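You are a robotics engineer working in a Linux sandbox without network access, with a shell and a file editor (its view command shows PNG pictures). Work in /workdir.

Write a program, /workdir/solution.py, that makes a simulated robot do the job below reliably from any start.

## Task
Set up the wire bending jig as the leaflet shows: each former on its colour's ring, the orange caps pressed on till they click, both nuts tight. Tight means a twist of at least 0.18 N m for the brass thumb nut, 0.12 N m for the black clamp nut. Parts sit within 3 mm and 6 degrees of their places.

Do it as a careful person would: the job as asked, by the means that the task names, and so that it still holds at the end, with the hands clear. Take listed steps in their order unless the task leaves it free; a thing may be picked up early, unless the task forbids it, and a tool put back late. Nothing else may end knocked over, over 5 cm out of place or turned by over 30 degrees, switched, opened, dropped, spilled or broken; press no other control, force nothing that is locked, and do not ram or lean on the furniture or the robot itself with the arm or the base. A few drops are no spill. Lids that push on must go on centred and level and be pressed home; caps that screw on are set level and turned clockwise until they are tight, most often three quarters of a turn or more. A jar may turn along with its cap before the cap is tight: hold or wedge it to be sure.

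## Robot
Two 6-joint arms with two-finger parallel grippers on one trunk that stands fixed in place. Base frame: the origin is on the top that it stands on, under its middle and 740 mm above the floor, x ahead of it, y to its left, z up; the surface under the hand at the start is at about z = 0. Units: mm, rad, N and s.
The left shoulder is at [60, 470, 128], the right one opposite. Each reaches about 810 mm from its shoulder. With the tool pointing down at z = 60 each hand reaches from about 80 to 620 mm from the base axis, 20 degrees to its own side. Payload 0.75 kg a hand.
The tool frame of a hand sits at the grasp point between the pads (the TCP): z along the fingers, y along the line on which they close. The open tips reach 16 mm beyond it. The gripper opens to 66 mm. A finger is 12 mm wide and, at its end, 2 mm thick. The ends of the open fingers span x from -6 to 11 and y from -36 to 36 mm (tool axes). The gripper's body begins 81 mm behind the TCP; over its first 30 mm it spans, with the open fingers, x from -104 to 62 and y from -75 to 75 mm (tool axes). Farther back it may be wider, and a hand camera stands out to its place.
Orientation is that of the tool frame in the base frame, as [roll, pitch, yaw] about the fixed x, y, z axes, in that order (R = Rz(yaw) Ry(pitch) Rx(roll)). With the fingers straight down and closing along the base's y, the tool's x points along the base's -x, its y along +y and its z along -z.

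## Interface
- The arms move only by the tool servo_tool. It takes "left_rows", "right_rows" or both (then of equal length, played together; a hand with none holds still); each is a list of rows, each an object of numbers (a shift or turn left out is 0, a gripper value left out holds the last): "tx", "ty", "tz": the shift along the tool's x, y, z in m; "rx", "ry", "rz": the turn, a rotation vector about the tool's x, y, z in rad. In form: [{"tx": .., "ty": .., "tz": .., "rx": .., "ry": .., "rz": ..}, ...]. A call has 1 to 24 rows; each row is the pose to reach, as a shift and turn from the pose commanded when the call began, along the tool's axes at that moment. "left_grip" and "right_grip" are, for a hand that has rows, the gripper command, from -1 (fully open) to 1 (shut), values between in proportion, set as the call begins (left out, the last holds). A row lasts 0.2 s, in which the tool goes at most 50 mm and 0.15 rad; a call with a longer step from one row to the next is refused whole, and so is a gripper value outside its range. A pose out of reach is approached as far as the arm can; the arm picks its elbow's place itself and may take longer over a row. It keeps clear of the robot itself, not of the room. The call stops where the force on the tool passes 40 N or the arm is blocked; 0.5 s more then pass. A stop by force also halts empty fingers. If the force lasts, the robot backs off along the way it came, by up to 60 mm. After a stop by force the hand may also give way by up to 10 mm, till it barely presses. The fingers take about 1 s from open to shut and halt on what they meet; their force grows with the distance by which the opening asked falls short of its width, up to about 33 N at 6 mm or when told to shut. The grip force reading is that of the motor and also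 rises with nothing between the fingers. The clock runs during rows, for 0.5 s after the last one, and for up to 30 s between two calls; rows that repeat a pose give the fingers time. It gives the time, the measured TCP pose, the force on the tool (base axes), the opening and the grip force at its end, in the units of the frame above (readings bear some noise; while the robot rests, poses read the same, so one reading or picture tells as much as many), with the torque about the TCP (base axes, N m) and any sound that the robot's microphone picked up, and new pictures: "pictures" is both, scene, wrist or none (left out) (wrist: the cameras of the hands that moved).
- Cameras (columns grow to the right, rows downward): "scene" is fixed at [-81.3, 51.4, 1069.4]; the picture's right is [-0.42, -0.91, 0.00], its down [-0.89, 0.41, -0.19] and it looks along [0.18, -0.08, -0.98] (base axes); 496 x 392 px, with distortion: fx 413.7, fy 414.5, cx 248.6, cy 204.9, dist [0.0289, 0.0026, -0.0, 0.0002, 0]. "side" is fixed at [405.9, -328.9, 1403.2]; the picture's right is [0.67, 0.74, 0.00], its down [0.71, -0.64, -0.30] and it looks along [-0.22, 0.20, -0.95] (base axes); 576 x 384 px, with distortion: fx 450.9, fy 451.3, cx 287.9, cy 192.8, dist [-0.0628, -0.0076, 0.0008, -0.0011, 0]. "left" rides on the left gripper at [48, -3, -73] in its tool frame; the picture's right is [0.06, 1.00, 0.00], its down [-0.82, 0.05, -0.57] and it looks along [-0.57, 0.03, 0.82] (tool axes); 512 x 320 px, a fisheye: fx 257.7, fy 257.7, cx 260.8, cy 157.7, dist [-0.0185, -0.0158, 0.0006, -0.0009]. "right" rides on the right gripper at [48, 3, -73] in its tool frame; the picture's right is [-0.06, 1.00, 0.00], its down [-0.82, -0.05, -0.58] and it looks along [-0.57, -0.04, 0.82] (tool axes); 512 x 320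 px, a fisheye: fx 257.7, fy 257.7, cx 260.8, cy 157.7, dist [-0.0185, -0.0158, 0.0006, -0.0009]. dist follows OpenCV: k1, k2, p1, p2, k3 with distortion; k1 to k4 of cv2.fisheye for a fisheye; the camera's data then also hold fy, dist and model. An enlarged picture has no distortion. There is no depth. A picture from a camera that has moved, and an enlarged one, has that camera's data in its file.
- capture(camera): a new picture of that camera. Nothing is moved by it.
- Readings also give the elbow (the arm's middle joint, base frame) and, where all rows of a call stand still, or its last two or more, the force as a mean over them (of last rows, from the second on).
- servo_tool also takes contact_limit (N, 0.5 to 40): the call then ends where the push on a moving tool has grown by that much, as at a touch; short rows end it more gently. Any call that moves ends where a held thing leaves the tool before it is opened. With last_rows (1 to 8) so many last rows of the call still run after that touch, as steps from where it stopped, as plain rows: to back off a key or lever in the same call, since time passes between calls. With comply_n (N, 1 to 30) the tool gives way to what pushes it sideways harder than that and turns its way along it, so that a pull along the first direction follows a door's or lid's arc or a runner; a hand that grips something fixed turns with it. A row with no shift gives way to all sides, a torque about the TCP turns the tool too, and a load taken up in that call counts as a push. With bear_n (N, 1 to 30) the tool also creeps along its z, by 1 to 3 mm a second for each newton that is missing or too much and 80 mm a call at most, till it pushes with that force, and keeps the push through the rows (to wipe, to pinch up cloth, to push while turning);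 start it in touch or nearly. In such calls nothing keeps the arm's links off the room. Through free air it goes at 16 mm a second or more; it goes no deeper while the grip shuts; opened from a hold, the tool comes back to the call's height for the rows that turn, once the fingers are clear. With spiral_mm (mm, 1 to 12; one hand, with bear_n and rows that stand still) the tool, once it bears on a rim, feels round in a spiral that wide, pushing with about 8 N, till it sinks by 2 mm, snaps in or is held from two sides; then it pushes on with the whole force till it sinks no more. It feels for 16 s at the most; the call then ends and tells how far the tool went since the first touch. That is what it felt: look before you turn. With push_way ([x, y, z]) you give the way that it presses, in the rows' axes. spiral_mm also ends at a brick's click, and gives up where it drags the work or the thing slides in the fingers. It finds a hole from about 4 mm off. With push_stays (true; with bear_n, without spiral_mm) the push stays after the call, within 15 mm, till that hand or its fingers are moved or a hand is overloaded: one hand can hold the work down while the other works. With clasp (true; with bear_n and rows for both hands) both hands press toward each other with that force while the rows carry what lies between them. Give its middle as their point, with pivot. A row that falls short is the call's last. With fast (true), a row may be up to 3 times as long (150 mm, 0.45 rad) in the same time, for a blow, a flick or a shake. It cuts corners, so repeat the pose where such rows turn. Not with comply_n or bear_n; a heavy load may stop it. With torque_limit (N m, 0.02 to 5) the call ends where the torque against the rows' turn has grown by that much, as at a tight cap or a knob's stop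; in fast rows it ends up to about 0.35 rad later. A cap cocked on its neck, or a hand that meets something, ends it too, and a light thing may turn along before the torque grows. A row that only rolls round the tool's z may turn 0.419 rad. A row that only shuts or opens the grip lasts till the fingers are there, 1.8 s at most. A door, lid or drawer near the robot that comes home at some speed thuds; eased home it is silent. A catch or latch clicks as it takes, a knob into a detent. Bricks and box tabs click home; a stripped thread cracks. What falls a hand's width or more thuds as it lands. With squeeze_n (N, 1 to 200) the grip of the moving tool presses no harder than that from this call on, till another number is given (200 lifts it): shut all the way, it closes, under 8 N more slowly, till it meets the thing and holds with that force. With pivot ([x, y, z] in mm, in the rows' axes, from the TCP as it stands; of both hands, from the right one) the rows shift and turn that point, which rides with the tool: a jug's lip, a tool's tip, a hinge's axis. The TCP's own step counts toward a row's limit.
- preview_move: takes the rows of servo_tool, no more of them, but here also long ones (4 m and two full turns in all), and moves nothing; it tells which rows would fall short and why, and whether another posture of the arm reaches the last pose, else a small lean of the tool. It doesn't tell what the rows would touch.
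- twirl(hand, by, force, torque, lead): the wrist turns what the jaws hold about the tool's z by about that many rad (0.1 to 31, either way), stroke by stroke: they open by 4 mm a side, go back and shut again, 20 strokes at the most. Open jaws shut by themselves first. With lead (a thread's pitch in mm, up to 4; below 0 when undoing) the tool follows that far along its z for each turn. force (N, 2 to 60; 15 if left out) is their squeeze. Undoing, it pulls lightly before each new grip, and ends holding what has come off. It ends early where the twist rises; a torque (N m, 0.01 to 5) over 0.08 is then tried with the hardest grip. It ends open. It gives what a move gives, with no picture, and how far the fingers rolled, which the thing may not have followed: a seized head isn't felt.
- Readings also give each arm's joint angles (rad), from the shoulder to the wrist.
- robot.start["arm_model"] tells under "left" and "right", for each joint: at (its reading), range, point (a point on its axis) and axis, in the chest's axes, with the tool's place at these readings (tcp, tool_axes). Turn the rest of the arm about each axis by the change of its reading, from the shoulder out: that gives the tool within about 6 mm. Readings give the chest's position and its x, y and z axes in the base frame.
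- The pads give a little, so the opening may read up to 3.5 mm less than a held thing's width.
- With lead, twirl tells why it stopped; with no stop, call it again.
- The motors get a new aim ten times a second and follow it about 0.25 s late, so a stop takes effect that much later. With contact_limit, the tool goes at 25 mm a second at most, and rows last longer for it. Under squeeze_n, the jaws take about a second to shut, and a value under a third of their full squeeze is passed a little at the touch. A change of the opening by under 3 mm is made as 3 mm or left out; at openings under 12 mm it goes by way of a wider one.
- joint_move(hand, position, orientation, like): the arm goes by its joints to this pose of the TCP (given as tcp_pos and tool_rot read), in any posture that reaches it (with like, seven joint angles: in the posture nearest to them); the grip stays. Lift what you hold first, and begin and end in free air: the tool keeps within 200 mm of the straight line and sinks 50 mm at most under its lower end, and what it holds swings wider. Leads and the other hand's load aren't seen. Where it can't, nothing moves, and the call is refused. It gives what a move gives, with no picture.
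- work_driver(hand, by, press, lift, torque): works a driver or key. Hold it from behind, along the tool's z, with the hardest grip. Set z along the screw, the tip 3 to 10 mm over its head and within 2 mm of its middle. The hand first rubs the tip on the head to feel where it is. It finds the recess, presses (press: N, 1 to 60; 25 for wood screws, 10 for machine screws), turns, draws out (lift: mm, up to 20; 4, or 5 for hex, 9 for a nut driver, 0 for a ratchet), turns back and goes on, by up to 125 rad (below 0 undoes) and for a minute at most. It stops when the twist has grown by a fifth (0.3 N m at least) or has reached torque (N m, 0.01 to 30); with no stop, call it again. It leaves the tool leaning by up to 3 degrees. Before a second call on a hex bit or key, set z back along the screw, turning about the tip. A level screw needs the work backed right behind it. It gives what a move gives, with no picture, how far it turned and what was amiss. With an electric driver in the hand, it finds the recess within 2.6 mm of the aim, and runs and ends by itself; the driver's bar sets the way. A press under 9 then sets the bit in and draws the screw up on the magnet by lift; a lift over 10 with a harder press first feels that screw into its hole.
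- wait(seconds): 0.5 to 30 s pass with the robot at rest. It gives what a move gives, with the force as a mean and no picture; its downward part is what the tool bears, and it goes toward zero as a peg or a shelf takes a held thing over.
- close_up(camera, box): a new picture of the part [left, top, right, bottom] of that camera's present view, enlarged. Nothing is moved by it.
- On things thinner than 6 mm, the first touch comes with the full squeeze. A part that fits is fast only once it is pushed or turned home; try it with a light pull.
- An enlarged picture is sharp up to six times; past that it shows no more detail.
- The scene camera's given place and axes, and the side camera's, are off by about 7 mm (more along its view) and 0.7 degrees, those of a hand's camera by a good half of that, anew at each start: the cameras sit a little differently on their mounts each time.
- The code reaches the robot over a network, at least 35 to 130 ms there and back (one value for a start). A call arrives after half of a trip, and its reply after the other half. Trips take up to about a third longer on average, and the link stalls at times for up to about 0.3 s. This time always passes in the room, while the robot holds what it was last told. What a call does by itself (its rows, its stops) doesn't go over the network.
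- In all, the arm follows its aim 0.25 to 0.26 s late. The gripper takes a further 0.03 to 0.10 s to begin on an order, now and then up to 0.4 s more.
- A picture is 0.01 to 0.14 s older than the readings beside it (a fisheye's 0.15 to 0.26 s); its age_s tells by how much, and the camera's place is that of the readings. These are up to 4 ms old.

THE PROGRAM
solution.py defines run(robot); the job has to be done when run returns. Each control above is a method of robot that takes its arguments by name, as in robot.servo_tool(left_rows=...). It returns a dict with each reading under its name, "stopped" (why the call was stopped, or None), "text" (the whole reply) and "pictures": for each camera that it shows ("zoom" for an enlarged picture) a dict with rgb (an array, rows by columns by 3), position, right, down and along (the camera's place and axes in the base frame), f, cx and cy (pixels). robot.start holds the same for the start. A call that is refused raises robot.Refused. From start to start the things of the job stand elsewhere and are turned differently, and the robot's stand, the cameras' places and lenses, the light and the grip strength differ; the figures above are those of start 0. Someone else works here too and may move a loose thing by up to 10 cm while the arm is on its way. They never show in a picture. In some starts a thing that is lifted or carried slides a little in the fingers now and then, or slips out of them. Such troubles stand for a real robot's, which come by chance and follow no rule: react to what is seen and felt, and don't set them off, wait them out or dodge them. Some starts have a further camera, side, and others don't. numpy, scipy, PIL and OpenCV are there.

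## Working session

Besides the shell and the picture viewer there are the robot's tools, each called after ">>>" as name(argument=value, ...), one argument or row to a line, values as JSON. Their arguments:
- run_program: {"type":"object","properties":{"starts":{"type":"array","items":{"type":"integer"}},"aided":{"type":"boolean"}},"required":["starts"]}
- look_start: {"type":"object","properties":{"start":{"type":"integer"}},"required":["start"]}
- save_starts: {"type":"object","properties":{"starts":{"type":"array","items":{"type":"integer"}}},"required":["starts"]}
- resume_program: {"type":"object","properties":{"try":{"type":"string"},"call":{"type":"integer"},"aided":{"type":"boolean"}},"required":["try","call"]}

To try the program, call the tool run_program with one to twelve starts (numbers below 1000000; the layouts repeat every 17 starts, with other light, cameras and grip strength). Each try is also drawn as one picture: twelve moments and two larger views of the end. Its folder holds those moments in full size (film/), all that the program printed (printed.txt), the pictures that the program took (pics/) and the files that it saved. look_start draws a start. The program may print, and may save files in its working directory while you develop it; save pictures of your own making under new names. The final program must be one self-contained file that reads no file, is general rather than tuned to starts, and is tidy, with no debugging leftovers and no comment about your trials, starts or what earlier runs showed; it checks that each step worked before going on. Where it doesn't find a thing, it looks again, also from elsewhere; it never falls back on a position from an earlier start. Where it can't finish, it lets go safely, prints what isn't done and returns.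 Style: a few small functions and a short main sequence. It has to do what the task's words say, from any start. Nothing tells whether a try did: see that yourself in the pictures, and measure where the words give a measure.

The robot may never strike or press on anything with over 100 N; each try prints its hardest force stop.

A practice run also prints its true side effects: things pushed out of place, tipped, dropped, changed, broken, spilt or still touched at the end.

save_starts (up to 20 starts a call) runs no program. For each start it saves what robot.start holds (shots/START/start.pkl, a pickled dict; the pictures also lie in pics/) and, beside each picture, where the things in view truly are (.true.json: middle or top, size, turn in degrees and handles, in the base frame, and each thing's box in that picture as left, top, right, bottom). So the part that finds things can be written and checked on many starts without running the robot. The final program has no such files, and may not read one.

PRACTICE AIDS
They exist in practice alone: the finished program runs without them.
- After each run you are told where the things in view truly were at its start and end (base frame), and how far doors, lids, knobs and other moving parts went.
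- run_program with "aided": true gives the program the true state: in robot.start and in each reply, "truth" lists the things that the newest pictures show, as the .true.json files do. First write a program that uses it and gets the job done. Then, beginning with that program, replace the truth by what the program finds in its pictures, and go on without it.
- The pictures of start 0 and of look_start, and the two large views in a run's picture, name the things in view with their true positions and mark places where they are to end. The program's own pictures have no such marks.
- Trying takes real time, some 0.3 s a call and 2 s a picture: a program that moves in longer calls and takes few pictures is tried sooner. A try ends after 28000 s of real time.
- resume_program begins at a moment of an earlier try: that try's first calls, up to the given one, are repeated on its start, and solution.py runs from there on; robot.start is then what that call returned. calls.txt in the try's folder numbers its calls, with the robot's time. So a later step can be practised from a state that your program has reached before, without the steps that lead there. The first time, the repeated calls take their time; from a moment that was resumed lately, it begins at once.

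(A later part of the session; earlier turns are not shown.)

```bash
cd /workdir && cat src/e_plan.py src/f_start.py src/g_find.py
```

```text
# ---------------------------------------------------------------- planning

ROOMY, SPARE = 30.0, 10.0
PINCH = TIP - 5 * Z
HAND_BODY = np.array([(x, side * y, z) for side in (1, -1) for x, y, z in (
    (34, 80, -76), (-34, 80, -76), (34, 80, -105), (-34, 80, -105), (69, 20, -70), (69, 20, -98), (-62, 25, -97),
    (-115, 25, -99), (-117, 25, -143), (45, 45, -200), (-45, 45, -200))])
FINGER_BODY = np.array([(x, y, -up) for up in (0, 6, 13, 22, 34, 50, 66) for x, y in (
    (5 + 0.34 * up, 0.05 * up), (-5 - 0.34 * up, 0.05 * up), (0, 1.5 + 0.38 * up),
    (5 + 0.23 * up, 1.5 + 0.38 * up), (-5 - 0.23 * up, 1.5 + 0.38 * up))])
ELBOW_BODY = np.array([(-85, 45, 0), (-85, -45, 0)])


def hand_points(poses, gaps):
    fingers = both_fingers(FINGER_BODY, np.reshape(gaps, (-1, 1, 1)))
    return np.hstack([apply(poses, body) for body in (HAND_BODY, *fingers)])


def own_room(arm, q, gaps):
    """About how far the hand keeps from the zone round its arm's foot that the robot keeps it out of."""
    return norm((hand_points(arm.forward(q), gaps) + 72 * Z) * [1, 1, 1.6], axis=-1).min(1) - 116


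def post(place, radius, top):
    return frame([place[0], place[1], 0]), np.array([radius, radius, top]), radius


def fixtures(arms):
    """What stands fixed round the plate, as blocks: a pose, half the size, and the rounding of the upright edges."""
    blocks = [(np.eye(4), np.array([2000, 2000, 0]), 0), (np.eye(4), np.array([*SHEET_HALF + 3, SHEET]), 0),
              (frame([*SOCKET, 0]), np.array([16, 10, SHEET + 9]), 0), post(SPINDLE, 4, SHEET + 54),
              post(STUD, 3, SHEET + 21), post((arms[0].foot + arms[1].foot) / 2, 48, 1000),
              (frame([485, 0, 0]), np.array([100, 1000, 1000]), 0), (frame([0, -720, 0]), np.array([1000, 100, 1000]), 0)]
    blocks += [post(place, 3, SHEET + 16) for place in RINGS.values()] + [post(place, 4, SHEET + 23) for place in AXLES]
    for arm in arms:
        blocks += [(frame(arm.foot * [1, 1, 0]) @ turn(k * np.pi / 4 * Z), np.array([100, 41.5, 10]), 0) for k in range(4)]
        blocks.append(post(arm.foot, 68, 190))
    return blocks


def distance(points, blocks):
    """How far each point keeps from the blocks, up to ROOMY. Height above a block counts threefold."""
    flat = points.reshape(-1, 3)
    columns, nearest = np.ascontiguousarray(flat.T), np.full(len(flat), ROOMY)
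    for pose, half, rounding in blocks:
        reach = abs(pose[:3, :3]) @ (half + [ROOMY, ROOMY, ROOMY / 3])
        near = np.flatnonzero((abs(columns - pose[:3, 3:]) < reach[:, None]).all(0))
        out = abs(apply(inv(pose), flat[near])) - half + [rounding, rounding, 0]
        beside = norm(np.maximum(out[:, :2], 0), axis=1) + np.minimum(out[:, :2].max(1), 0) - rounding
        nearest[near] = np.minimum(nearest[near], np.maximum(beside, 3 * out[:, 2]))
    return nearest.reshape(points.shape[:-1])


@dataclass
class Bench:
    """What is known of the workplace."""
    arms: list
    fixed: list = field(default_factory=list)
    mats: dict = field(default_factory=dict)
    parts: list = field(default_factory=list)
    hints: list = field(default_factory=list)

    def blocks(self, without=()):
        return self.fixed + list(self.mats.values()) + [
            (part.pose, part.kind.half, part.kind.half[0] * (part.kind is not GUIDE))
            for part in self.parts if part not in without]

    def ground(self, places):
        """The height of the table, mat or plate at each place; infinite where something taller stands."""
        levels = np.array([0, MAT_HEIGHT, SHEET, np.inf])
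        return levels[sum(distance(places * [1, 1, 0] + (z + 1) * Z, self.blocks(self.parts)) < 0 for z in levels[:3])]

    def grounds(self, place):
        """The heights on which a part near this place may rest."""
        return np.unique(np.minimum(self.ground(place + 16 * heading(np.arange(8) * np.pi / 4)), SHEET))

    def room(self, arm, poses, gaps, without=()):
        """How far the hand and the elbow keep from everything at each of these tool poses."""
        q = arm.joints_for(poses)
        elbows = frame(arm.elbow_and_wrist(q)[0]) @ turn(q[:, :1] * Z)
        points = np.hstack([hand_points(poses, gaps), apply(arm.base @ elbows, ELBOW_BODY)])
        return distance(points, self.blocks(without)).min(1)

    def strain(self, arm, poses, widths=OPEN - SPARE, without=()):
        """How awkward each tool pose is; infinite where it is out of reach or collides."""
        flat = poses.reshape(-1, 4, 4)
        lean, strain = angle(flat[:, :3, 2], -Z), np.full(len(flat), np.inf)
        usable = np.flatnonzero(lean < max(1.0, lean.min() + 1e-6))
        q = arm.joints_for(flat[usable])
        play = np.minimum(q - JOINT_LOW, JOINT_HIGH - q)
        usable, q, play = (column[play.min(1) > 0] for column in (usable, q, play))
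        if len(usable):
            widths = np.broadcast_to(widths, poses.shape[:-2]).ravel()[usable]
            room = np.min([self.room(arm, flat[usable], widths + spare, without) for spare in (2, SPARE)], 0)
            own = own_room(arm, q, widths + SPARE)
            crowding = 8 * np.exp(-room / 2) + 0.5 * np.exp(-room / 12) + 3 * np.exp(-own / 9)
            posture = 1.5 * lean[usable] ** 2 + np.exp(-play / 0.2).sum(1)
            strain[usable] = np.where((room > -1) & (own > -20), crowding + posture, np.inf)
        return strain.reshape(poses.shape[:-2])

    def move(self, arm, pose, gap=None):
        """Takes the tool to a pose by the lowest way that keeps the hand and its load clear."""
        routes, rooms = [arm.route(pose, height) for height in (80, 100, 120, 150, 190, 240)], []
        for route, poses in zip(routes, map(arm.pose_at, routes)):
            load = distance(poses[:, :3, 3] - 36 * Z, self.blocks()).min() - ROOMY
            rooms.append(min(self.room(arm, poses, OPEN).min() - 12, own_room(arm, route, OPEN).min() - 15, load))
        arm.follow([*routes[np.argmax(rooms)], arm.joints_for(pose)], 36.0, gap)
        arm.anchor()


def likenesses(kind):
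    """The turns that leave a part looking the same."""
    return spin(circle(2 if kind is GUIDE else 36))


@lru_cache
def holds_of(kind):
    """The ways to pinch a part, as tool poses in its frame, and how unsure each one is."""
    holds, doubts = [], []
    pitches, best = circle(36), {CLAMP_NUT: 2, THUMB_NUT: 2.5, SPOOL: -6, GUIDE: 1}.get(kind, 8 - kind.half[2])
    for closing, height in product([0 * Z, Z, X] if kind is GUIDE else [0 * Z], (-3, 0, 3)):
        for deeper in (0, 3):
            holds += list(frame((best + height) * Z) @ turn(closing * np.pi / 2) @ spin(np.pi + pitches, Y) @ frame(deeper * Z - PINCH * [not kind.torque, 1, 1]))
            doubts += [0.25 * abs(height) + 0.1 * deeper] * len(pitches)
    return np.array(holds), np.array(doubts)


@dataclass
class Journey:
    """The ways to get a part to its seat: straight there, or by putting it down and taking it anew."""
    bench: Bench
    part: Part
    seat: tuple

    def on_pin(self, pose):
        return norm(pose[:2, 3] - self.seat) < 3 and pose[2, 2] > 0.97

    def on_seat(self, pose):
        return self.on_pin(pose) and abs(pose[2, 3] - self.part.kind.seated(self.seat)[2, 3]) < 2.5

    def nearest_seat(self, pose):
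        seats = self.part.kind.seated(self.seat) @ likenesses(self.part.kind)
        return seats[dot(seats[:, :3, 0], pose[:3, 0]).argmax()]

    def to_seat(self, arm, holds):
        """The poses in which the part may go onto its seat, and the strain of each with each hold."""
        kind = self.part.kind
        slant = angle(holds[:, :3, 2], -Z) / (0.06 if kind.torque else 0.55)
        goals, steep = kind.seated(self.seat) @ likenesses(kind), holds[slant < 1]
        strain = np.full((len(goals), len(holds)), np.inf)
        if len(steep):
            lifts = frame(np.outer([0, kind.pin - kind.level + 15], Z))[:, None, None]
            strain[:, slant < 1] = self.bench.strain(arm, lifts @ goals[:, None] @ steep, kind.width(steep), [self.part]).max(0)
        return goals, strain + 4 * slant ** 2

    @cached_property
    def rests(self):
        """Poses on free ground in which the part can be put down, upright or on its side, each both ways round."""
        bench, part = self.bench, self.part
        grid = table_grid((-135, -400), (150, 401), 15, 0).reshape(-1, 3)
        heights = bench.ground(grid[:, None] + (norm(part.kind.half) + 8) * heading(circle(8)))
        level = (heights == heights[:, :1]).all(1) & (heights[:, 0] < SHEET)
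        grid = grid[level] + heights[level, :1] * Z
        rooms = distance(grid[:, None] + 11 * Z + 40 * heading(circle(8)), bench.blocks([part])).mean(1)
        rooms += 2 * distance(grid + 10 * Z, bench.blocks([part]))
        reaches = np.array([norm((grid - arm.foot)[:, :2], axis=1) for arm in bench.arms])
        handy = 0.1 * abs(reaches.min(0) - 330) + 0.03 * norm(grid - part.place, axis=1)
        spots = grid[[np.argmax(rooms - handy), np.argmax(rooms - 0.3 * reaches.max(0))]]
        turns = np.concatenate([spin(circle(12)), spin(circle(12)) @ turn(np.pi / 2 * (X if part.kind is GUIDE else Y))])
        rests = np.concatenate([frame(spot + depth(part.kind, turns)[:, None] * Z) @ turns for spot in spots])
        return rests[:, None] @ spin(circle(2))

    def to_rest(self, arm, holds):
        return self.bench.strain(arm, self.rests[:, :, None] @ holds, self.part.kind.width(holds), [self.part])

    @cached_property
    def onward(self):
        """For each resting place, the least strain of getting the part from there to its seat."""
        holds, doubts = holds_of(self.part.kind)
        seating = np.array([self.to_seat(arm, holds)[1].min(0) for arm in self.bench.arms])
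        resting = np.array([self.to_rest(arm, holds).min(1) for arm in self.bench.arms])
        onward = np.full(len(self.rests), np.inf)
        for _ in range(3):
            held = np.minimum(seating, (resting + onward[:, None]).min(1))
            onward = 3 + (resting + held[:, None] + doubts).min((0, 2))
        return onward

    def options(self, starts):
        """For each start of (arm, holds, strain so far): where the part may go, and the strain with each hold."""
        direct = [self.to_seat(arm, holds) for arm, holds, _ in starts]
        least = min((strain + so_far).min() for (_, strain), (_, _, so_far) in zip(direct, starts))
        if least < 5 + min(np.min(so_far) for _, _, so_far in starts):
            return direct
        return [(np.vstack([goals, *self.rests]), np.vstack([strain, *self.to_rest(arm, holds) + self.onward[:, None, None]]))
                for (goals, strain), (arm, holds, _) in zip(direct, starts)]

    def grasps(self, failed):
        """The arms, holds and poses of the part for picking it up, best first and unlike the failed tool poses."""
        kind, arms, (holds, doubts) = self.part.kind, self.bench.arms, holds_of(self.part.kind)
        poses = self.part.pose @ likenesses(kind)
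        tools = poses[:, None] @ holds
        for tool in failed:
            doubts = doubts + 2 * np.exp(-3 * ((tools - tool)[..., :3, :3] ** 2).sum((-1, -2)))
        starts = [(arm, holds, self.bench.strain(arm, tools, kind.width(holds), [self.part]) + doubts) for arm in arms]
        options = self.options([(arm, holds, strain.min(0)) for arm, _, strain in starts])
        totals = np.array([strain + onward.min(0) for (_, _, strain), (_, onward) in zip(starts, options)])
        best = np.argsort(totals, None)[:min(np.isfinite(totals).sum(), 150)]
        return [(arms[a], holds[h], poses[p]) for a, p, h in zip(*np.unravel_index(best, totals.shape))]

    def goal(self, arm, hold):
        """Where to put the part, held so."""
        (goals, strain), = self.options([(arm, hold[None], 0)])
        if np.isinf(strain.min()):
            raise Setback(f"the {self.part.kind.name} cannot be put down as it is held")
        return goals[strain.argmin()]

# ---------------------------------------------------------------- getting to know the bench

def park(bench, arm):
    pose = downward(apply(arm.base, np.array([250, -30 * arm.side, 60])), 0.0)
    if norm((arm.pose - pose)[:3, 3]) > 40:
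        bench.move(arm, pose, OPEN)


def take_turn(bench, arm):
    """Gets the other arm out of this one's way."""
    park(bench, bench.arms[arm is bench.arms[0]])
    return arm


def find_plate(bench, arm):
    """Ties the arm's frame to the plate, looking from several places if need be."""
    for x, y in ((290, 70), (250, 150), (330, 0), (220, 20)):
        bench.move(arm, downward([x, arm.side * y - 40, 200], -0.3 * arm.side, 0.3), OPEN)
        shot = arm.look()
        plate = spot_plate(shot)
        shot.pose = inv(plate) @ shot.pose
        covariance = track_plate(shot, (25, 25, 15, 15, 8, 4, 3, 2, 2), 30)
        if covariance is not None:
            arm.base, arm.white = inv(plate) @ arm.base, sheet_colour(shot)
            arm.learn(shot.tool, covariance)
            return
    raise Setback("the jig plate was not found")


def find_mount(bench, arm):
    """Measures how the camera sits on the hand, with the white sheet behind the fingertips."""
    for x, y in ((-35, 50), (-45, 20), (-25, 70)):
        bench.move(arm, arm.drawn_in(downward([x, arm.side * y, 120], 0.0)), 56)
        shots = [arm.look(apply(arm.pose, TIP), 90)]
        arm.grip(24)
        shots.append(arm.look(apply(arm.pose, TIP), 90))
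        mount = fit_mount(shots)
        if mount is not None:
            arm.views = [(q, pose @ arm.mount @ inv(mount), weights) for q, pose, weights in arm.views]
            arm.mount = mount
            return
    raise Setback(f"the {arm.name} fingertips were not seen")


def calibrate(bench, arm):
    """Shows the arm the plate from many postures, so that it learns its errors."""
    find_plate(bench, arm)
    find_mount(bench, arm)
    shots = []
    for x, y, z, yaw, pitch, roll in ((-20, 90, 115, 0, 0, 0), (-20, 100, 125, 0.1, 0.45, 0), (-20, 110, 120, 0.7, -0.3, 0.3),
                                      (-20, 110, 125, 1.5, 0, -0.4), (10, 110, 125, 2.7, 0, 0), (0, 200, 130, 1.6, 0.35, 0),
                                      (0, 290, 170, 1.5, 0, 0), (90, 330, 130, 1.8, 0, 0)):
        bench.move(arm, arm.drawn_in(downward([x, arm.side * y, z], -arm.side * yaw, pitch, arm.side * roll)), OPEN)
        shot = arm.look()
        covariance = track_plate(shot, (20, 12, 8, 4, 3, 2, 2)[2 * (len(shots) > 2):], 10)
        if covariance is not None:
            arm.learn(shot.tool, covariance)
            shots.append(shot)
    if len(shots) < 5:
        raise Setback(f"the {arm.name} camera saw too little of the plate")
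    return shots


def spot_off_table(shots, low, high, height, half):
    """The pose of a rectangle of this size that lies on the green table."""
    grid = table_grid(low, high, 2, height)
    return spot(from_above(shots, [0.5 - shot.likeness(TABLE_COLOUR) for shot in shots], grid)[0], grid, half, range(-14, 15))


def get_to_know(bench):
    """Calibrates both arms and notes what stands fixed, the leaning leaflet included."""
    shots = [shot for arm in bench.arms for shot in calibrate(bench, take_turn(bench, arm))]
    foot = spot_off_table(shots, (110, -320), (290, 320), 0, (10, 210))
    leaflet = foot @ frame(-10 * X) @ turn(0.5 * Y) @ frame([100, 0, 150]), np.array([100, 215, 160]), 0
    bench.fixed = [*fixtures(bench.arms), leaflet]


# ---------------------------------------------------------------- searching the bench

def viewpoints(bench, arm, place, ahead, height, yaws=circle(24)):
    """Tool poses that have a place that far ahead of them, and the strain of each."""
    poses = downward([*place[:2], height] - ahead * heading(yaws), yaws)
    return poses, bench.strain(arm, poses) + 0.2 * norm(arm.joints_for(poses) - arm.joints, axis=1)


def nearest_arm(bench, place):
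    return take_turn(bench, min(bench.arms, key=lambda arm: norm(arm.foot[:2] - place[:2])))


def overlap(a, b):
    return norm((a.place - b.place)[:2]) < 0.75 * (a.kind.half[:2].min() + b.kind.half[:2].min())


def sightings(bench, shots, low, high, kinds):
    """All that looks like a loose part in this area, best first."""
    grid = table_grid(low, high, 2.5, 0)
    ground = bench.ground(grid)
    free = ndimage.binary_erosion(np.isfinite(ground), iterations=2, border_value=1)
    seen = [Part(kind, *glimpse(kind, shots, place, bench.grounds(place))) for kind in kinds
            for place in likely_places(kind, shots, grid, free, ndimage.binary_erosion(ground == 0))]
    return sorted((part for part in seen if part.score > 0.12), key=lambda part: -part.score)


def survey(bench, places):
    """Looks down at these places and renews what is known of the loose parts round them."""
    shots = []
    for place in places:
        arm = nearest_arm(bench, place)
        poses, strain = viewpoints(bench, arm, place, 25, 150)
        if np.isfinite(strain.min()):
            bench.move(arm, poses[strain.argmin()], OPEN)
            shots.append(arm.look())
    low, high = places.min(0)[:2] - 100, places.max(0)[:2] + 100
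    if arm.side not in bench.mats:
        bench.mats[arm.side] = spot_off_table(shots, low + 80, high - 80, MAT_HEIGHT, MAT_HALF), np.array([*MAT_HALF, MAT_HEIGHT]), 0
    bench.parts = [part for part in bench.parts if part.placed or norm((places - part.place)[:, :2], axis=1).min() > 80]
    bench.hints = []
    missing = {kind: len(kind.seats) - sum(part.kind is kind for part in bench.parts) for kind in KINDS}
    for part in sightings(bench, shots, low, high, [kind for kind in KINDS if missing[kind] > 0 and kind.side in bench.mats]):
        if not any(overlap(part, other) for other in bench.parts + bench.hints):
            (bench.parts if missing[part.kind] > 0 else bench.hints).append(part)
            missing[part.kind] -= 1


def rows_of(xs, ys):
    """Places on a grid, in a to-and-fro order."""
    return np.array([(x, y, 0.0) for k, y in enumerate(ys) for x in xs[::(-1) ** k]])


def search_areas(bench, kind, last):
    """Ever wider sets of places to look at, beginning near where the part was last."""
    side = kind.side
    if last is not None:
        yield last * [1, 1, 0] + rows_of((-55, 55), (-55, 55))
    yield rows_of((-45, 45, 135), side * np.array([215, 320, 425]))
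    yield rows_of((-140, -45, 45, 135), side * np.array([110, 0, -110]))
    yield np.vstack([rows_of((-145,), side * np.array([215, 320])), rows_of((0, 115, 230), [530 * side]),
                     rows_of((230,), side * np.array([420, 310]))])
    yield rows_of((-45, 45, 135), side * np.array([-215, -320, -425]))


def inspect(bench, part):
    """Looks closely at a sighted part from two sides. Returns the part that is truly there, or None."""
    arm, shots = nearest_arm(bench, part.place), []

    def look_from(pose):
        bench.move(arm, pose, OPEN)
        shots.append(arm.look(part.place, 2 * norm(part.kind.half) + 45))

    poses, strain = viewpoints(bench, arm, part.place, 45, np.clip(part.place[2] + 55, 80, 120))
    rolls = arm.joints_for(poses)[:, 5]
    pairs = 1.2 * strain[:, None] + strain + 3 * (abs(rolls[:, None] - rolls) - 1.8) ** 2
    if np.isinf(pairs.min()):
        return None
    for k in np.unravel_index(pairs.argmin(), pairs.shape):
        look_from(poses[k])
    rivals = [kind for kind in (CLAMP_NUT, GUIDE) if part.kind.colour == BLACK] or [part.kind]
    grounds, bottom = bench.grounds(part.place), part.points[:, 2].min()
    grounds = [*grounds, bottom] if part.inspected and bottom > max(grounds) + 3 else grounds
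    found = max((Part(kind, *locate(kind, shots, part.place, grounds), True) for kind in rivals),
                key=lambda part: part.score)
    return found if found.score > 0.26 else None


def find(bench, kind, last):
    """A loose part of this kind, measured afresh."""
    areas = None
    while True:
        known = [part for part in bench.parts + bench.hints if not part.placed
                 and (part.kind is kind or part.kind.colour == kind.colour and not part.inspected)]
        if not known:
            areas = areas or search_areas(bench, kind, last)
            places = next(areas, None)
            if places is None:
                raise Setback(f"no {kind.name} was found")
            survey(bench, places)
            continue
        part = max(known, key=lambda part: part.score + (part.kind is kind))
        found = inspect(bench, part)
        (bench.parts if part in bench.parts else bench.hints).remove(part)
        if found:
            bench.parts = [other for other in bench.parts if other.placed or not overlap(found, other)] + [found]
            if found.kind is kind:
                return found
        last = part.place if last is None else last
```

```bash
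cd /workdir && cat src/h_job.py; cat build.sh; ls dev runs; cat dev/logs.py; cat dev/hooks.py 2>/dev/null
```

```text
# ---------------------------------------------------------------- handling

FINE = ((4, 12), (2.5, 6), (1.8, 3), (1.2, 1), (0.9, 1), (0.7, 1))
PECKS = 0.6 * np.sqrt(np.arange(9))[:, None] * heading(2.4 * np.arange(9))
ROLL_END = 2.85


def resight(arm, part, spread):
    """The part's pose as the arm sees it from where it is, and how well it matches."""
    shot = arm.look(part.place, 2 * norm(part.kind.half) + 30)
    (pose,), (score,) = fit(part.kind, [shot], part.pose[None], FINE[:4], [*spread, 0.003, 0.003, 0.03], 0.01, 0.2)
    return pose, score


def approach(bench, journey, failed):
    """Brings open fingers over the part, for the best grasp that the robot allows. Returns the arm and the hold."""
    part = journey.part
    for arm, hold, pose in journey.grasps(failed):
        above, gap = pose @ hold @ frame(-(part.kind.half[2] + 18) * Z), part.kind.width(hold) + SPARE
        if abs(arm.gap - gap) > 3:
            arm.grip(gap)
        if take_turn(bench, arm).allows(above, pose @ hold):
            bench.move(arm, above)
            part.pose = pose
            return arm, hold
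    raise Setback("no way was found to take it")


def grasp(arm, part, hold):
    """Closes the fingers on the part."""
    pose, score = resight(arm, part, (3, 3, 1.5))
    if score < 0.18:
        raise Setback("it is no longer where it was")
    part.pose = pose
    arm.line(pose @ hold, 9)
    if not arm.settle(pose @ hold, 0.9):
        raise Setback("the fingers did not get round it")
    pinch(arm, part.kind.width(hold))


def pinch(arm, width):
    arm.grip(0)
    if not -4.5 < arm.gap - width < 2.5:
        raise Setback("the fingers missed it")


def measure_hold(arm, kind, hold):
    """How the part truly sits in the fingers: about as before, unless it shows clearly to have slid."""
    held = inv(hold)
    shot = arm.look(apply(arm.pose, held[:3, 3]), 2 * norm(kind.half) + 25)
    shot.pose = shot.mount
    slips = np.array([frame(PINCH + [x, 0, z]) @ turn(tilt * Y) @ frame(-PINCH)
                      for x, z, tilt in product((0, -4, 4), (0, -4, 4), (0, -0.3, 0.3))])
    (firm,), (score,) = fit(kind, [shot], held[None], FINE[1:], [1, 0.3, 1, 0.004, 0.004, 0.004], 0.01, 0.4)
    (slid,), (rival,) = fit(kind, [shot], slips @ held, FINE, [3, 0.3, 3, 0.01, 0.2, 0.01], 0.01, 0.4)
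    D('hold',score,(firm-held)[:3,3],'slid',rival,(slid-held)[:3,3],S(slid@hold)[4]); LOG.put('held',(LOG.k,kind.name,slid if rival > 1.15 * score+0.02 else firm,held))  # DEV
    if arm.gap < 5 or max(score, rival) < 0.07:
        raise Setback("it was not seen in the fingers")
    return inv(slid if rival > 1.15 * score + 0.02 else firm)


def sight_plate(bench, arm):
    """Has the arm learn from a view of the plate where it is now."""
    shot = arm.look()
    covariance = track_plate(shot, (6, 4, 3, 2, 2), 1.5, shot.covered([part.points for part in bench.parts]))
    if covariance is not None:
        arm.learn(shot.tool, covariance)


def carry(bench, journey, arm, hold):
    """Takes the part over its seat, or over a place where it is to be taken anew. Returns its goal and the hold."""
    kind = journey.part.kind
    arm.line(frame(30 * Z) @ arm.pose)
    hold = measure_hold(arm, kind, hold)
    for _ in range(3):
        goal = journey.goal(arm, hold)
        hover = frame((kind.pin - kind.level + 3 if journey.on_pin(goal) else 5) * Z) @ goal
        bench.move(arm, frame(7 * Z) @ hover @ hold)
        planned, hold = hold, measure_hold(arm, kind, hold)
        if angle(planned[:3, 2], hold[:3, 2]) < 0.1:
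            if journey.on_pin(goal):
                journey.part.pose = arm.pose @ inv(hold)
                sight_plate(bench, arm)
            arm.line(hover @ hold, 4)
            arm.settle(hover @ hold, 0.45 if journey.on_pin(goal) else 2)
            return goal, hold
    raise Setback("it keeps sliding in the fingers")


def sink(arm, target):
    """Lowers the tool in short steps till it has this pose or is held up. Returns the height that is left."""
    height, before = arm.miss(target)[2], np.inf
    while 1 < height < before - 1.5:
        arm.line(frame(max(height - 6, -1.5) * Z) @ target, 4)
        height, before = arm.miss(target)[2], height
        D('  sink',arm.miss(target),arm.reply[arm.name+'_ft_force'],arm.gap)  # DEV
    return height


def thread(arm, target):
    """Feels the part down its pin, trying a little to the side wherever it meets a rim."""
    for shift, next_shift in zip(PECKS, PECKS[1:]):
        height = sink(arm, frame(shift) @ target)
        if height < 4:
            return
        D('PECK',height)  # DEV
        arm.line(frame(shift + (height + 3) * Z) @ target)
        arm.settle(frame(next_shift + (height + 2.5) * Z) @ target, 0.45)
    raise Setback("it would not go down")


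def press(arm, target):
    """Pushes a cap on till it clicks."""
    for beyond in (3, 6, 9, 12, 15):
        if "snap" not in arm.heard:
            arm.line(frame(-beyond * Z) @ target, 4)
            D('  press',beyond,arm.miss(target),arm.reply[arm.name+'_ft_force'])  # DEV
    if "snap" not in arm.heard:
        raise Setback("it did not click")


class Spanner:
    """An arm that turns a nut down its thread."""

    def __init__(self, arm, kind, seated, hold):
        self.arm, self.kind, self.seated, self.hold = arm, kind, seated, hold
        self.first, self.height = arm.joints_for(seated @ hold)[5], arm.miss(seated @ hold)[2]
        self.idle = [0.1]

    def poses(self, rolls, lift=0.0):
        """The tool's poses on the nut for these angles of the wrist's last joint."""
        return frame((max(self.height, 0) + lift) * Z) @ self.seated @ spin(self.first - rolls) @ self.hold

    def turn_by(self, amount, **limit):
        """Turns the nut clockwise under a light push. Returns the twist that is read then."""
        arm, start = self.arm, self.arm.joints[5]
        rolls = start + np.minimum(np.arange(0.11, amount + 0.4, 0.11), amount)
        arm.play(arm.joints_for(self.poses(rolls, -2)), **limit)
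        self.height -= self.kind.pitch * (arm.joints[5] - start) / (2 * np.pi)
        D('  roll',amount,arm.joints[5],self.height,'M',arm.reply[arm.name+'_moment'][2],arm.gap,arm.miss(self.poses(arm.joints[5])))  # DEV
        return arm.reply[arm.name + "_moment"][2]

    def stroke(self):
        """Turns as far as the wrist goes or the nut lets it. Returns the twist that the nut stood up to."""
        while self.arm.joints[5] < ROLL_END - 0.35:
            twist = self.turn_by(min(1.9, ROLL_END - 0.2 - self.arm.joints[5]), torque_limit=0.1)
            if self.arm.reply["stopped"] or twist > np.median(self.idle) + 0.15:
                return np.mean(sorted(self.turn_by(0.05) for _ in range(5))[2:]) - np.median(self.idle)
            self.idle.append(twist)
        return 0.0

    def grip_anew(self):
        arm, width = self.arm, self.kind.width(self.hold)
        arm.grip(width + SPARE)
        arm.follow(arm.joints_for(self.poses(np.linspace(arm.joints[5], -ROLL_END, 12))), 14)
        arm.anchor()
        if not arm.settle(self.poses(-ROLL_END), 0.8):
            raise Setback("the fingers did not get round it")
        pinch(arm, width)

    def tighten(self):
        for _ in range(12):
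            if self.stroke() > 1.15 * self.kind.torque and self.height < 2.5:
                return
            self.grip_anew()
        raise Setback("it did not get tight")


def put_back(bench, arm, pose):
    """Sets what the fingers hold down where they took it."""
    if arm.gap > 5:
        bench.move(arm, frame(15 * Z) @ pose)
        sink(arm, pose)


def let_go(arm):
    arm.grip(min(arm.gap + SPARE + 2, OPEN))
    arm.line(frame(35 * Z) @ arm.pose)


def deliver(bench, journey, arm, hold):
    """Gets the grasped part onto its pin, or onto free ground. Returns the hold that it then has."""
    part, origin = journey.part, arm.pose
    try:
        goal, hold = carry(bench, journey, arm, hold)
        if journey.on_pin(goal):
            thread(arm, frame(THREAD_TURNS * part.kind.pitch * Z) @ goal @ hold)
        elif sink(arm, goal @ hold) > 6:
            bench.fixed.append(post(goal[:3, 3], 10, goal[2, 3]))
            raise Setback("something lies where it was to be put down")
    except Setback:
        put_back(bench, arm, origin)
        part.pose = arm.pose @ inv(hold)
        raise
    part.pose = goal
    return hold


def handle(bench, journey, failed):
    """Takes the part once. Returns whether it went home, and notes if it is then seen in its place."""
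    part, kind = journey.part, journey.part.kind
    arm, hold = approach(bench, journey, failed)
    failed.append(arm.pose)
    try:
        grasp(arm, part, hold)
        arm.heard = ""
        if not (journey.on_pin(part.pose) and kind.torque):
            hold = deliver(bench, journey, arm, hold)
        if journey.on_pin(part.pose):
            part.pose = journey.nearest_seat(part.pose)
            if kind is CAP:
                press(arm, part.pose @ hold)
            if kind.torque:
                Spanner(arm, kind, part.pose, hold).tighten()
    finally:
        let_go(arm)
    failed.pop()
    if not journey.on_pin(part.pose):
        return False
    pose, score = resight(arm, part, (1, 1, 3))
    part.placed = score > 0.12 and journey.on_seat(pose)
    return True


def fit_part(bench, kind, seat):
    """Gets one part home, in as many goes as it takes to turn it upright and to make up for mishaps."""
    last, failed, home = None, [], False
    for _ in range(10):
        part = find(bench, kind, last)
        journey = Journey(bench, part, seat)
        part.placed = home and journey.on_seat(part.pose)
        try:
            home = part.placed or handle(bench, journey, failed)
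        except Setback as setback:
            print(f"Trying the {kind.name} again: {setback}.")
            D('SETBACK',setback)  # DEV
            home = False
        if part.placed:
            return
        last, part.score = part.place, 1.0
    raise Setback(f"the {kind.name} could not be fitted")


def run(robot):
    bench = Bench([Arm(robot, "left"), Arm(robot, "right")])
    steps = [(kind, seat) for kind in KINDS for seat in kind.seats]
    steps = [s for s in steps if s[0] in ORDER]  # DEV
    try:
        get_to_know(bench)
        while steps:
            fit_part(bench, *steps[0])
            steps.pop(0)
        print("The jig is set up.")
    except (Setback, robot.Refused) as setback:
        print(f"Stopped: {setback}. Not fitted:", ", ".join(kind.name for kind, _ in steps))
    for arm in bench.arms:
        park(bench, arm)
ORDER=KINDS  # DEV
#!/bin/bash
# ./build.sh            -> final program;  ./build.sh dev [extra.py] -> with logging hook
cd /workdir
if [ "$1" = dev ]; then (echo 'import os; os.environ["OPENBLAS_NUM_THREADS"]="1"'; cat src/*.py $2 dev/hook.py; cat dev/hook2.py 2>/dev/null) > solution.py; else cat src/*.py | grep -v '# DEV$' > solution.py; fi
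cat src/*.py | grep -v '# DEV$' > dev/lib.py; python3 -c "import ast;ast.parse(open('solution.py').read());ast.parse(open('dev/lib.py').read())"
dev:
an1.py
an10.py
an11.py
an12.py
an13.py
an14.py
an15.py
an16.py
an2.py
an3.py
an4.py
an5.py
an6.py
an7.py
an8.py
an9.py
c1.py
c2.py
c3.py
c4.py
cal.pkl
ed.py
exp_collect.py
exp_prev.py
explib.py
fing.py
fits.pkl
g.sh
h1.py
held.pkl
hook.py
hook2.py
lib.py
logs.py
m1.png
m2.png
m3.png
mkset.py
moves.pkl
o5.txt
plate.png
platemap.py
plot.py
pm2.py
set
show.py
t1.py
t10.py
t11.py
t12.py
t13.py
t14.py
t2.py
t3.py
t4.py
t5.py
t6.py
t7.py
t8.py
t9.py
track.py
truth.py
v.png
v2.png
vh.py
vw.py
x.py

runs:
002_start4
004_start0
004_start4
004_start7
005_start4
005_start5
006_start5
006_start9
007_start0
007_start4
008_start1
008_start11
008_start12
008_start13
008_start15
008_start16
008_start2
008_start21
008_start5
008_start7
008_start8
008_start9
009_start0
009_start3
010_start0
011_start0
012_start0
012_start3
012_start6
013_start0
013_start10
013_start6
013_start7
014_start0
014_start10
014_start15
014_start3
014_start6
014_start7
015_start1
015_start10
015_start11
015_start12
015_start13
015_start14
015_start2
015_start4
015_start5
015_start7
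015_start8
015_start9
016_start2
016_start4
import pickle,sys,cv2,numpy as np
sys.path.insert(0,'/workdir/dev')
import lib
def stream(run):
    with open(f'/workdir/runs/{run}/log.pkl','rb') as f:
        while True:
            try: yield pickle.load(f)
            except (EOFError,pickle.UnpicklingError): return
def mk(d):
    data={**d['data'],'rgb':cv2.imdecode(d['data']['rgb'],1)}
    s=lib.Shot(data,d['tool'],d['mount'],d['gap'],d['white']); s.k=d['k']; s.arm=d['arm']; s.place=d['place']; s.truth=d['truth']; s.tag=d['tag']; s.n=d['n']
    if 'tracked' in d: s.pose=d['tracked']
    return s
def raw(run):
    out={};start=None
    for kind,n,tag,d in stream(run):
        if kind=='start': start=d
        if kind=='shot': d['tag']=tag; d['n']=n; out[d['k']]=d
        if kind=='tracked' and d[0] in out: out[d[0]]['tracked']=d[1]
    return start,out
def shots(run,pred=lambda d:True):
    start,out=raw(run)
    return start,[mk(d) for d in out.values() if pred(d)]
def centre(start):
    C=np.array([t['centre'] for t in start['truth'] if 'plate' in t['name']][0],float); C[2]=0; return C
SET=(1,2,5,7,8,9,11,12,13,15,16,21)
def sset(n,pred=lambda d:True):
    st,rw,arms=pickle.load(open(f'/workdir/dev/set/{n}.pkl','rb')); st['arms']=arms
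    return st,[mk(d) for d in rw.values() if pred(d)]
def offline_bench(n):
    st,sh=sset(n,lambda d:d['tag'] in('survey','cal') and d['place'] is None and (d['tag']=='survey' or 'tracked' in d))
    arms=[]
    for nm in('left','right'): a=lib.Arm.__new__(lib.Arm); a.__dict__=st['arms'][nm]; arms.append(a)
    b=lib.Bench(arms,lib.fixtures(arms))
    L=lib.spot_off_table([s for s in sh if s.tag=='cal'],(110,-320),(290,320),0,(10,210))
    b.fixed.append((L@lib.frame([-10,0,0])@lib.turn(.5*lib.Y)@lib.frame([100,0,150]),np.array([100,212,160]),0)); b.L=L
    S=[s for s in sh if s.tag=='survey']
    for a in arms: b.mats[a.side]=(lib.spot_off_table([s for s in S if s.arm==a.name],(-120,340*a.side-160),(200,340*a.side+160),10,lib.MAT_HALF),np.array([*lib.MAT_HALF,10]),0)
    return st,S,b
KN={k.name:k for k in lib.KINDS}
def benches(run):
    for kind,n,tag,d in stream(run):
        if kind!='bench': continue
        arms=[]
        for x in d['arms']: a=lib.Arm.__new__(lib.Arm); a.__dict__=x; arms.append(a)
        b=lib.Bench(arms,d['fixed'],d['mats'],[lib.Part(KN[p[0]],*p[1:]) for p in d['parts']])
        yield n,b,lib.Journey(b,b.parts[d['index']],d['seat']),d['failed']
```

```bash
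cd /workdir && cat dev/hook.py dev/hook2.py; cat dev/h1.py; cat dev/vh.py; cat dev/g.sh; cat dev/c1.py; df -h /workdir | tail -1; du -sh runs
```

```text
# ---- dev hook
import pickle as _pk, time as _t, traceback as _tb, os as _os
cv2.setNumThreads(1)
class _Log:
    def __init__(s,robot):
        s.robot=robot; s.start=robot.start; s.Refused=robot.Refused; s.n=0; s.t=0; s.truth=robot.start.get('truth'); s.f=open('log.pkl','wb'); s.txt=open('dev.txt','w'); s.tag=''; s.k=0
        s.put('start',{a:b for a,b in robot.start.items() if a!='pictures'})
    def put(s,kind,d): _pk.dump((kind,s.n,s.tag,d),s.f); s.f.flush()
    def __getattr__(s,n):
        def f(**k):
            r=getattr(s.robot,n)(**k); s.n+=1; s.t=r.get('t',s.t)
            if r.get('truth') and r['pictures']: s.truth=r['truth']
            s.put('call',(n,k,{a:b for a,b in r.items() if a!='pictures'}))
            ex=[l for l in r['text'].split('\n') if not l.startswith(('left_','right_','chest','t:','left joints','right joints','hardest','stops so')) and 'times; it has' not in l and l.strip()]
            if (ex and n not in('capture','close_up')) or r['stopped']: D('  >>',n,r['stopped'],ex)
            return r
        return f
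def D(*a):
    with np.printoptions(precision=2,suppress=True,linewidth=250):
        print(f'[{LOG.n} {LOG.t:.0f}s #{LOG.k}]',*[round(float(x),2) if isinstance(x,(float,np.floating)) else x for x in a],file=LOG.txt,flush=True)
_look=Arm.look
def _lk(self,place=None,width=0.):
    s=_look(self,place,width); LOG.k+=1
    LOG.put('shot',dict(k=LOG.k,data={**s.data,'rgb':cv2.imencode('.png',s.data['rgb'],[cv2.IMWRITE_PNG_COMPRESSION,1])[1]},tool=s.tool,mount=s.mount,gap=s.gap,white=self.white,arm=self.name,place=place,truth=LOG.truth))
    return s
Arm.look=_lk
_tp=track_plate
def track_plate(shot,*a,**k):
    b=shot.tool; r=_tp(shot,*a,**k); D('plate',None if r is None else np.sqrt(np.trace(r[:3,:3])),to_step(inv(b)@shot.tool)*[1,1,1,57,57,57]); LOG.put('tracked',(LOG.k,shot.pose)); return r
_fm=fit_mount
def fit_mount(shots):
    m=_fm(shots); D('mount',None if m is None else to_step(inv(shots[0].mount)@m)*[1,1,1,57,57,57]); return m
_run=run
def run(robot):
    global LOG
    LOG=_Log(robot); t0=_t.time()
    try: _run(LOG)
    except Exception: D(_tb.format_exc()); print('CRASH',_tb.format_exc()[-400:])
    print('real',round(_t.time()-t0),'cpu',round(_t.process_time()),'pics',LOG.k)
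def S(p): return to_step(p)*[1,1,1,57.3,57.3,57.3]
def TRUE(part):
    if not LOG.truth: return D('part',part.kind.name,part.place,round(np.degrees(angle(part.pose[:3,2],Z))),part.score)
    C=np.array([t['centre'] for t in LOG.truth if 'plate' in t['name']][0])*[1,1,0]
    t=min(LOG.truth,key=lambda t:norm(t['centre']-C-part.place)+999*(t['name']!=part.kind.name))
    D('part',part.kind.name,part.place,round(np.degrees(angle(part.pose[:3,2],Z))),part.score,'TRUE',*((t['centre']-C,t.get('tilt',0)) if t['name']==part.kind.name else ()))
_sv=survey
def survey(bench,places):
    _sv(bench,places); D('survey',[(p.kind.name[:6],*p.place[:2].round().astype(int).tolist(),round(float(p.score),2)) for p in bench.parts if not p.placed],'hints',[(p.kind.name[:6],*p.place[:2].round().astype(int).tolist(),round(float(p.score),2)) for p in bench.hints])
_lc=locate
def locate(kind,shots,place,grounds):
    r=_lc(kind,shots,place,grounds); LOG.put('located',(LOG.k,len(shots),kind.name,place,grounds,r))
    if r[1]<.33: D('locate',kind.name,r[0][:3,3],r[1])
    return r
def _wrap(name,after=None,before=None,cls=None):
    f=getattr(cls,name) if cls else globals()[name]
    def g(*a,**k):
        if before: before(*a,**k)
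        r=f(*a,**k)
        if after: after(r,*a,**k)
        return r
    if cls: setattr(cls,name,g)
    else: globals()[name]=g
def _b(bench,kind,seat): LOG.tag=kind.name; D('=====',kind.name)
_wrap('fit_part',before=_b)
_wrap('find',lambda r,*a:TRUE(r))
_wrap('resight',lambda r,arm,part,spread:D('resight',r[1],(r[0]-part.pose)[:3,3]))
def _a(r,bench,journey,failed):
    arm,hold=r; part=journey.part; t=part.pose@hold
    D('grasp',arm.name,'strain',bench.strain(arm,t[None],part.kind.width(hold),[part])[0],'lean',np.degrees(angle(t[:3,2],-Z)),'slant',np.degrees(angle(hold[:3,2],-Z)),'own',own_room(arm,arm.joints_for(t)[None],arm.gap)[0])
_wrap('approach',_a)
_wrap('grasp',lambda r,arm,part,hold:D('gripped',arm.gap,part.kind.width(hold),S(inv(part.pose@hold)@arm.pose)))
def _c(r,bench,journey,arm,_):
    goal,hold=r; t=goal@hold
    D('goal',goal[:3,3],goal[:3,2],'lean',np.degrees(angle(t[:3,2],-Z)),'strain',bench.strain(arm,t[None],journey.part.kind.width(hold),[journey.part])[0],'miss',arm.miss(t),'elbow',arm.joints[2])
_wrap('carry',_c)
_wrap('stroke',lambda r,s:D('stroke',r,s.height,np.median(s.idle)),cls=Spanner)
_wrap('settle',lambda r,arm,pose,tol:r or D('UNSETTLED',arm.miss(pose),arm.gap),cls=Arm)
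def _dump(bench,journey,failed):
    LOG.put('bench',dict(arms=[{k:v for k,v in a.__dict__.items() if k not in('robot','reply')} for a in bench.arms],fixed=bench.fixed,mats=bench.mats,
      parts=[(p.kind.name,p.pose,p.score,p.inspected,p.placed) for p in bench.parts],index=bench.parts.index(journey.part),seat=journey.seat,failed=failed))
_wrap('approach',before=_dump)
import sys,os; sys.path.insert(0,'/workdir/dev')
from logs import *
P=[]
for s in (2,4,5,7,8,9,10,12,13,14):
    run=f'015_start{s}'; H={d[0]:d for kind,n,tag,d in stream(run) if kind=='held'}
    st,rw=raw(run)
    for k in H:
        if k+1 in H and k-1 not in H:
            for j in(k,k+1): rw[j]['truth']=None
            P.append((s,k,H[k][1],H[k][3],rw[k],rw[k+1]))
print(len(P)); pickle.dump(P,open('/workdir/dev/held.pkl','wb'))
from logs import *; from lib import *; from show import grid; from t5 import draw,K
run=sys.argv[1]; H={d[0]:d for kind,n,tag,d in stream(run) if kind=='held'}
ks=[int(a) for a in sys.argv[2].split(',')] if len(sys.argv)>2 else list(H)
st,sh=shots(run,lambda d:d['k'] in ks); ims=[]
for s in sh:
    s.pose=s.mount; ims.append(draw(K[H[s.k][1]],s,H[s.k][2],txt=str(s.k),size=280))
grid(ims,5)
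#!/bin/bash
# g.sh RUN PATTERN BEFORE AFTER WIDTH
sed -E 's/ +/ /g; s/\[ /[/g; s/ \]/]/g' /workdir/runs/$1/dev.txt | grep -v "every row" | grep -B${3:-0} -A${4:-0} -E "$2" | cut -c1-${5:-150}
import sys; sys.path.insert(0,'/workdir/dev')
from logs import *
np.set_printoptions(precision=3,suppress=True,linewidth=200)
run=sys.argv[1]; ns=[int(a) for a in sys.argv[2].split(',')]
for kind,n,tag,d in stream(run):
    if kind=='call' and n in ns:
        name,k,r=d
        print('---',n,name,{a:b for a,b in k.items() if 'rows' not in a})
        for a in k:
            if 'rows' in a and len(sys.argv)>3: print(np.array([list(x.values()) for x in k[a]])*[1000,1000,1000,1,1,1])
        print(r['text'][:1100])
/dev/vda        252G  4.6G   77G   6% /
2.8G	runs
```

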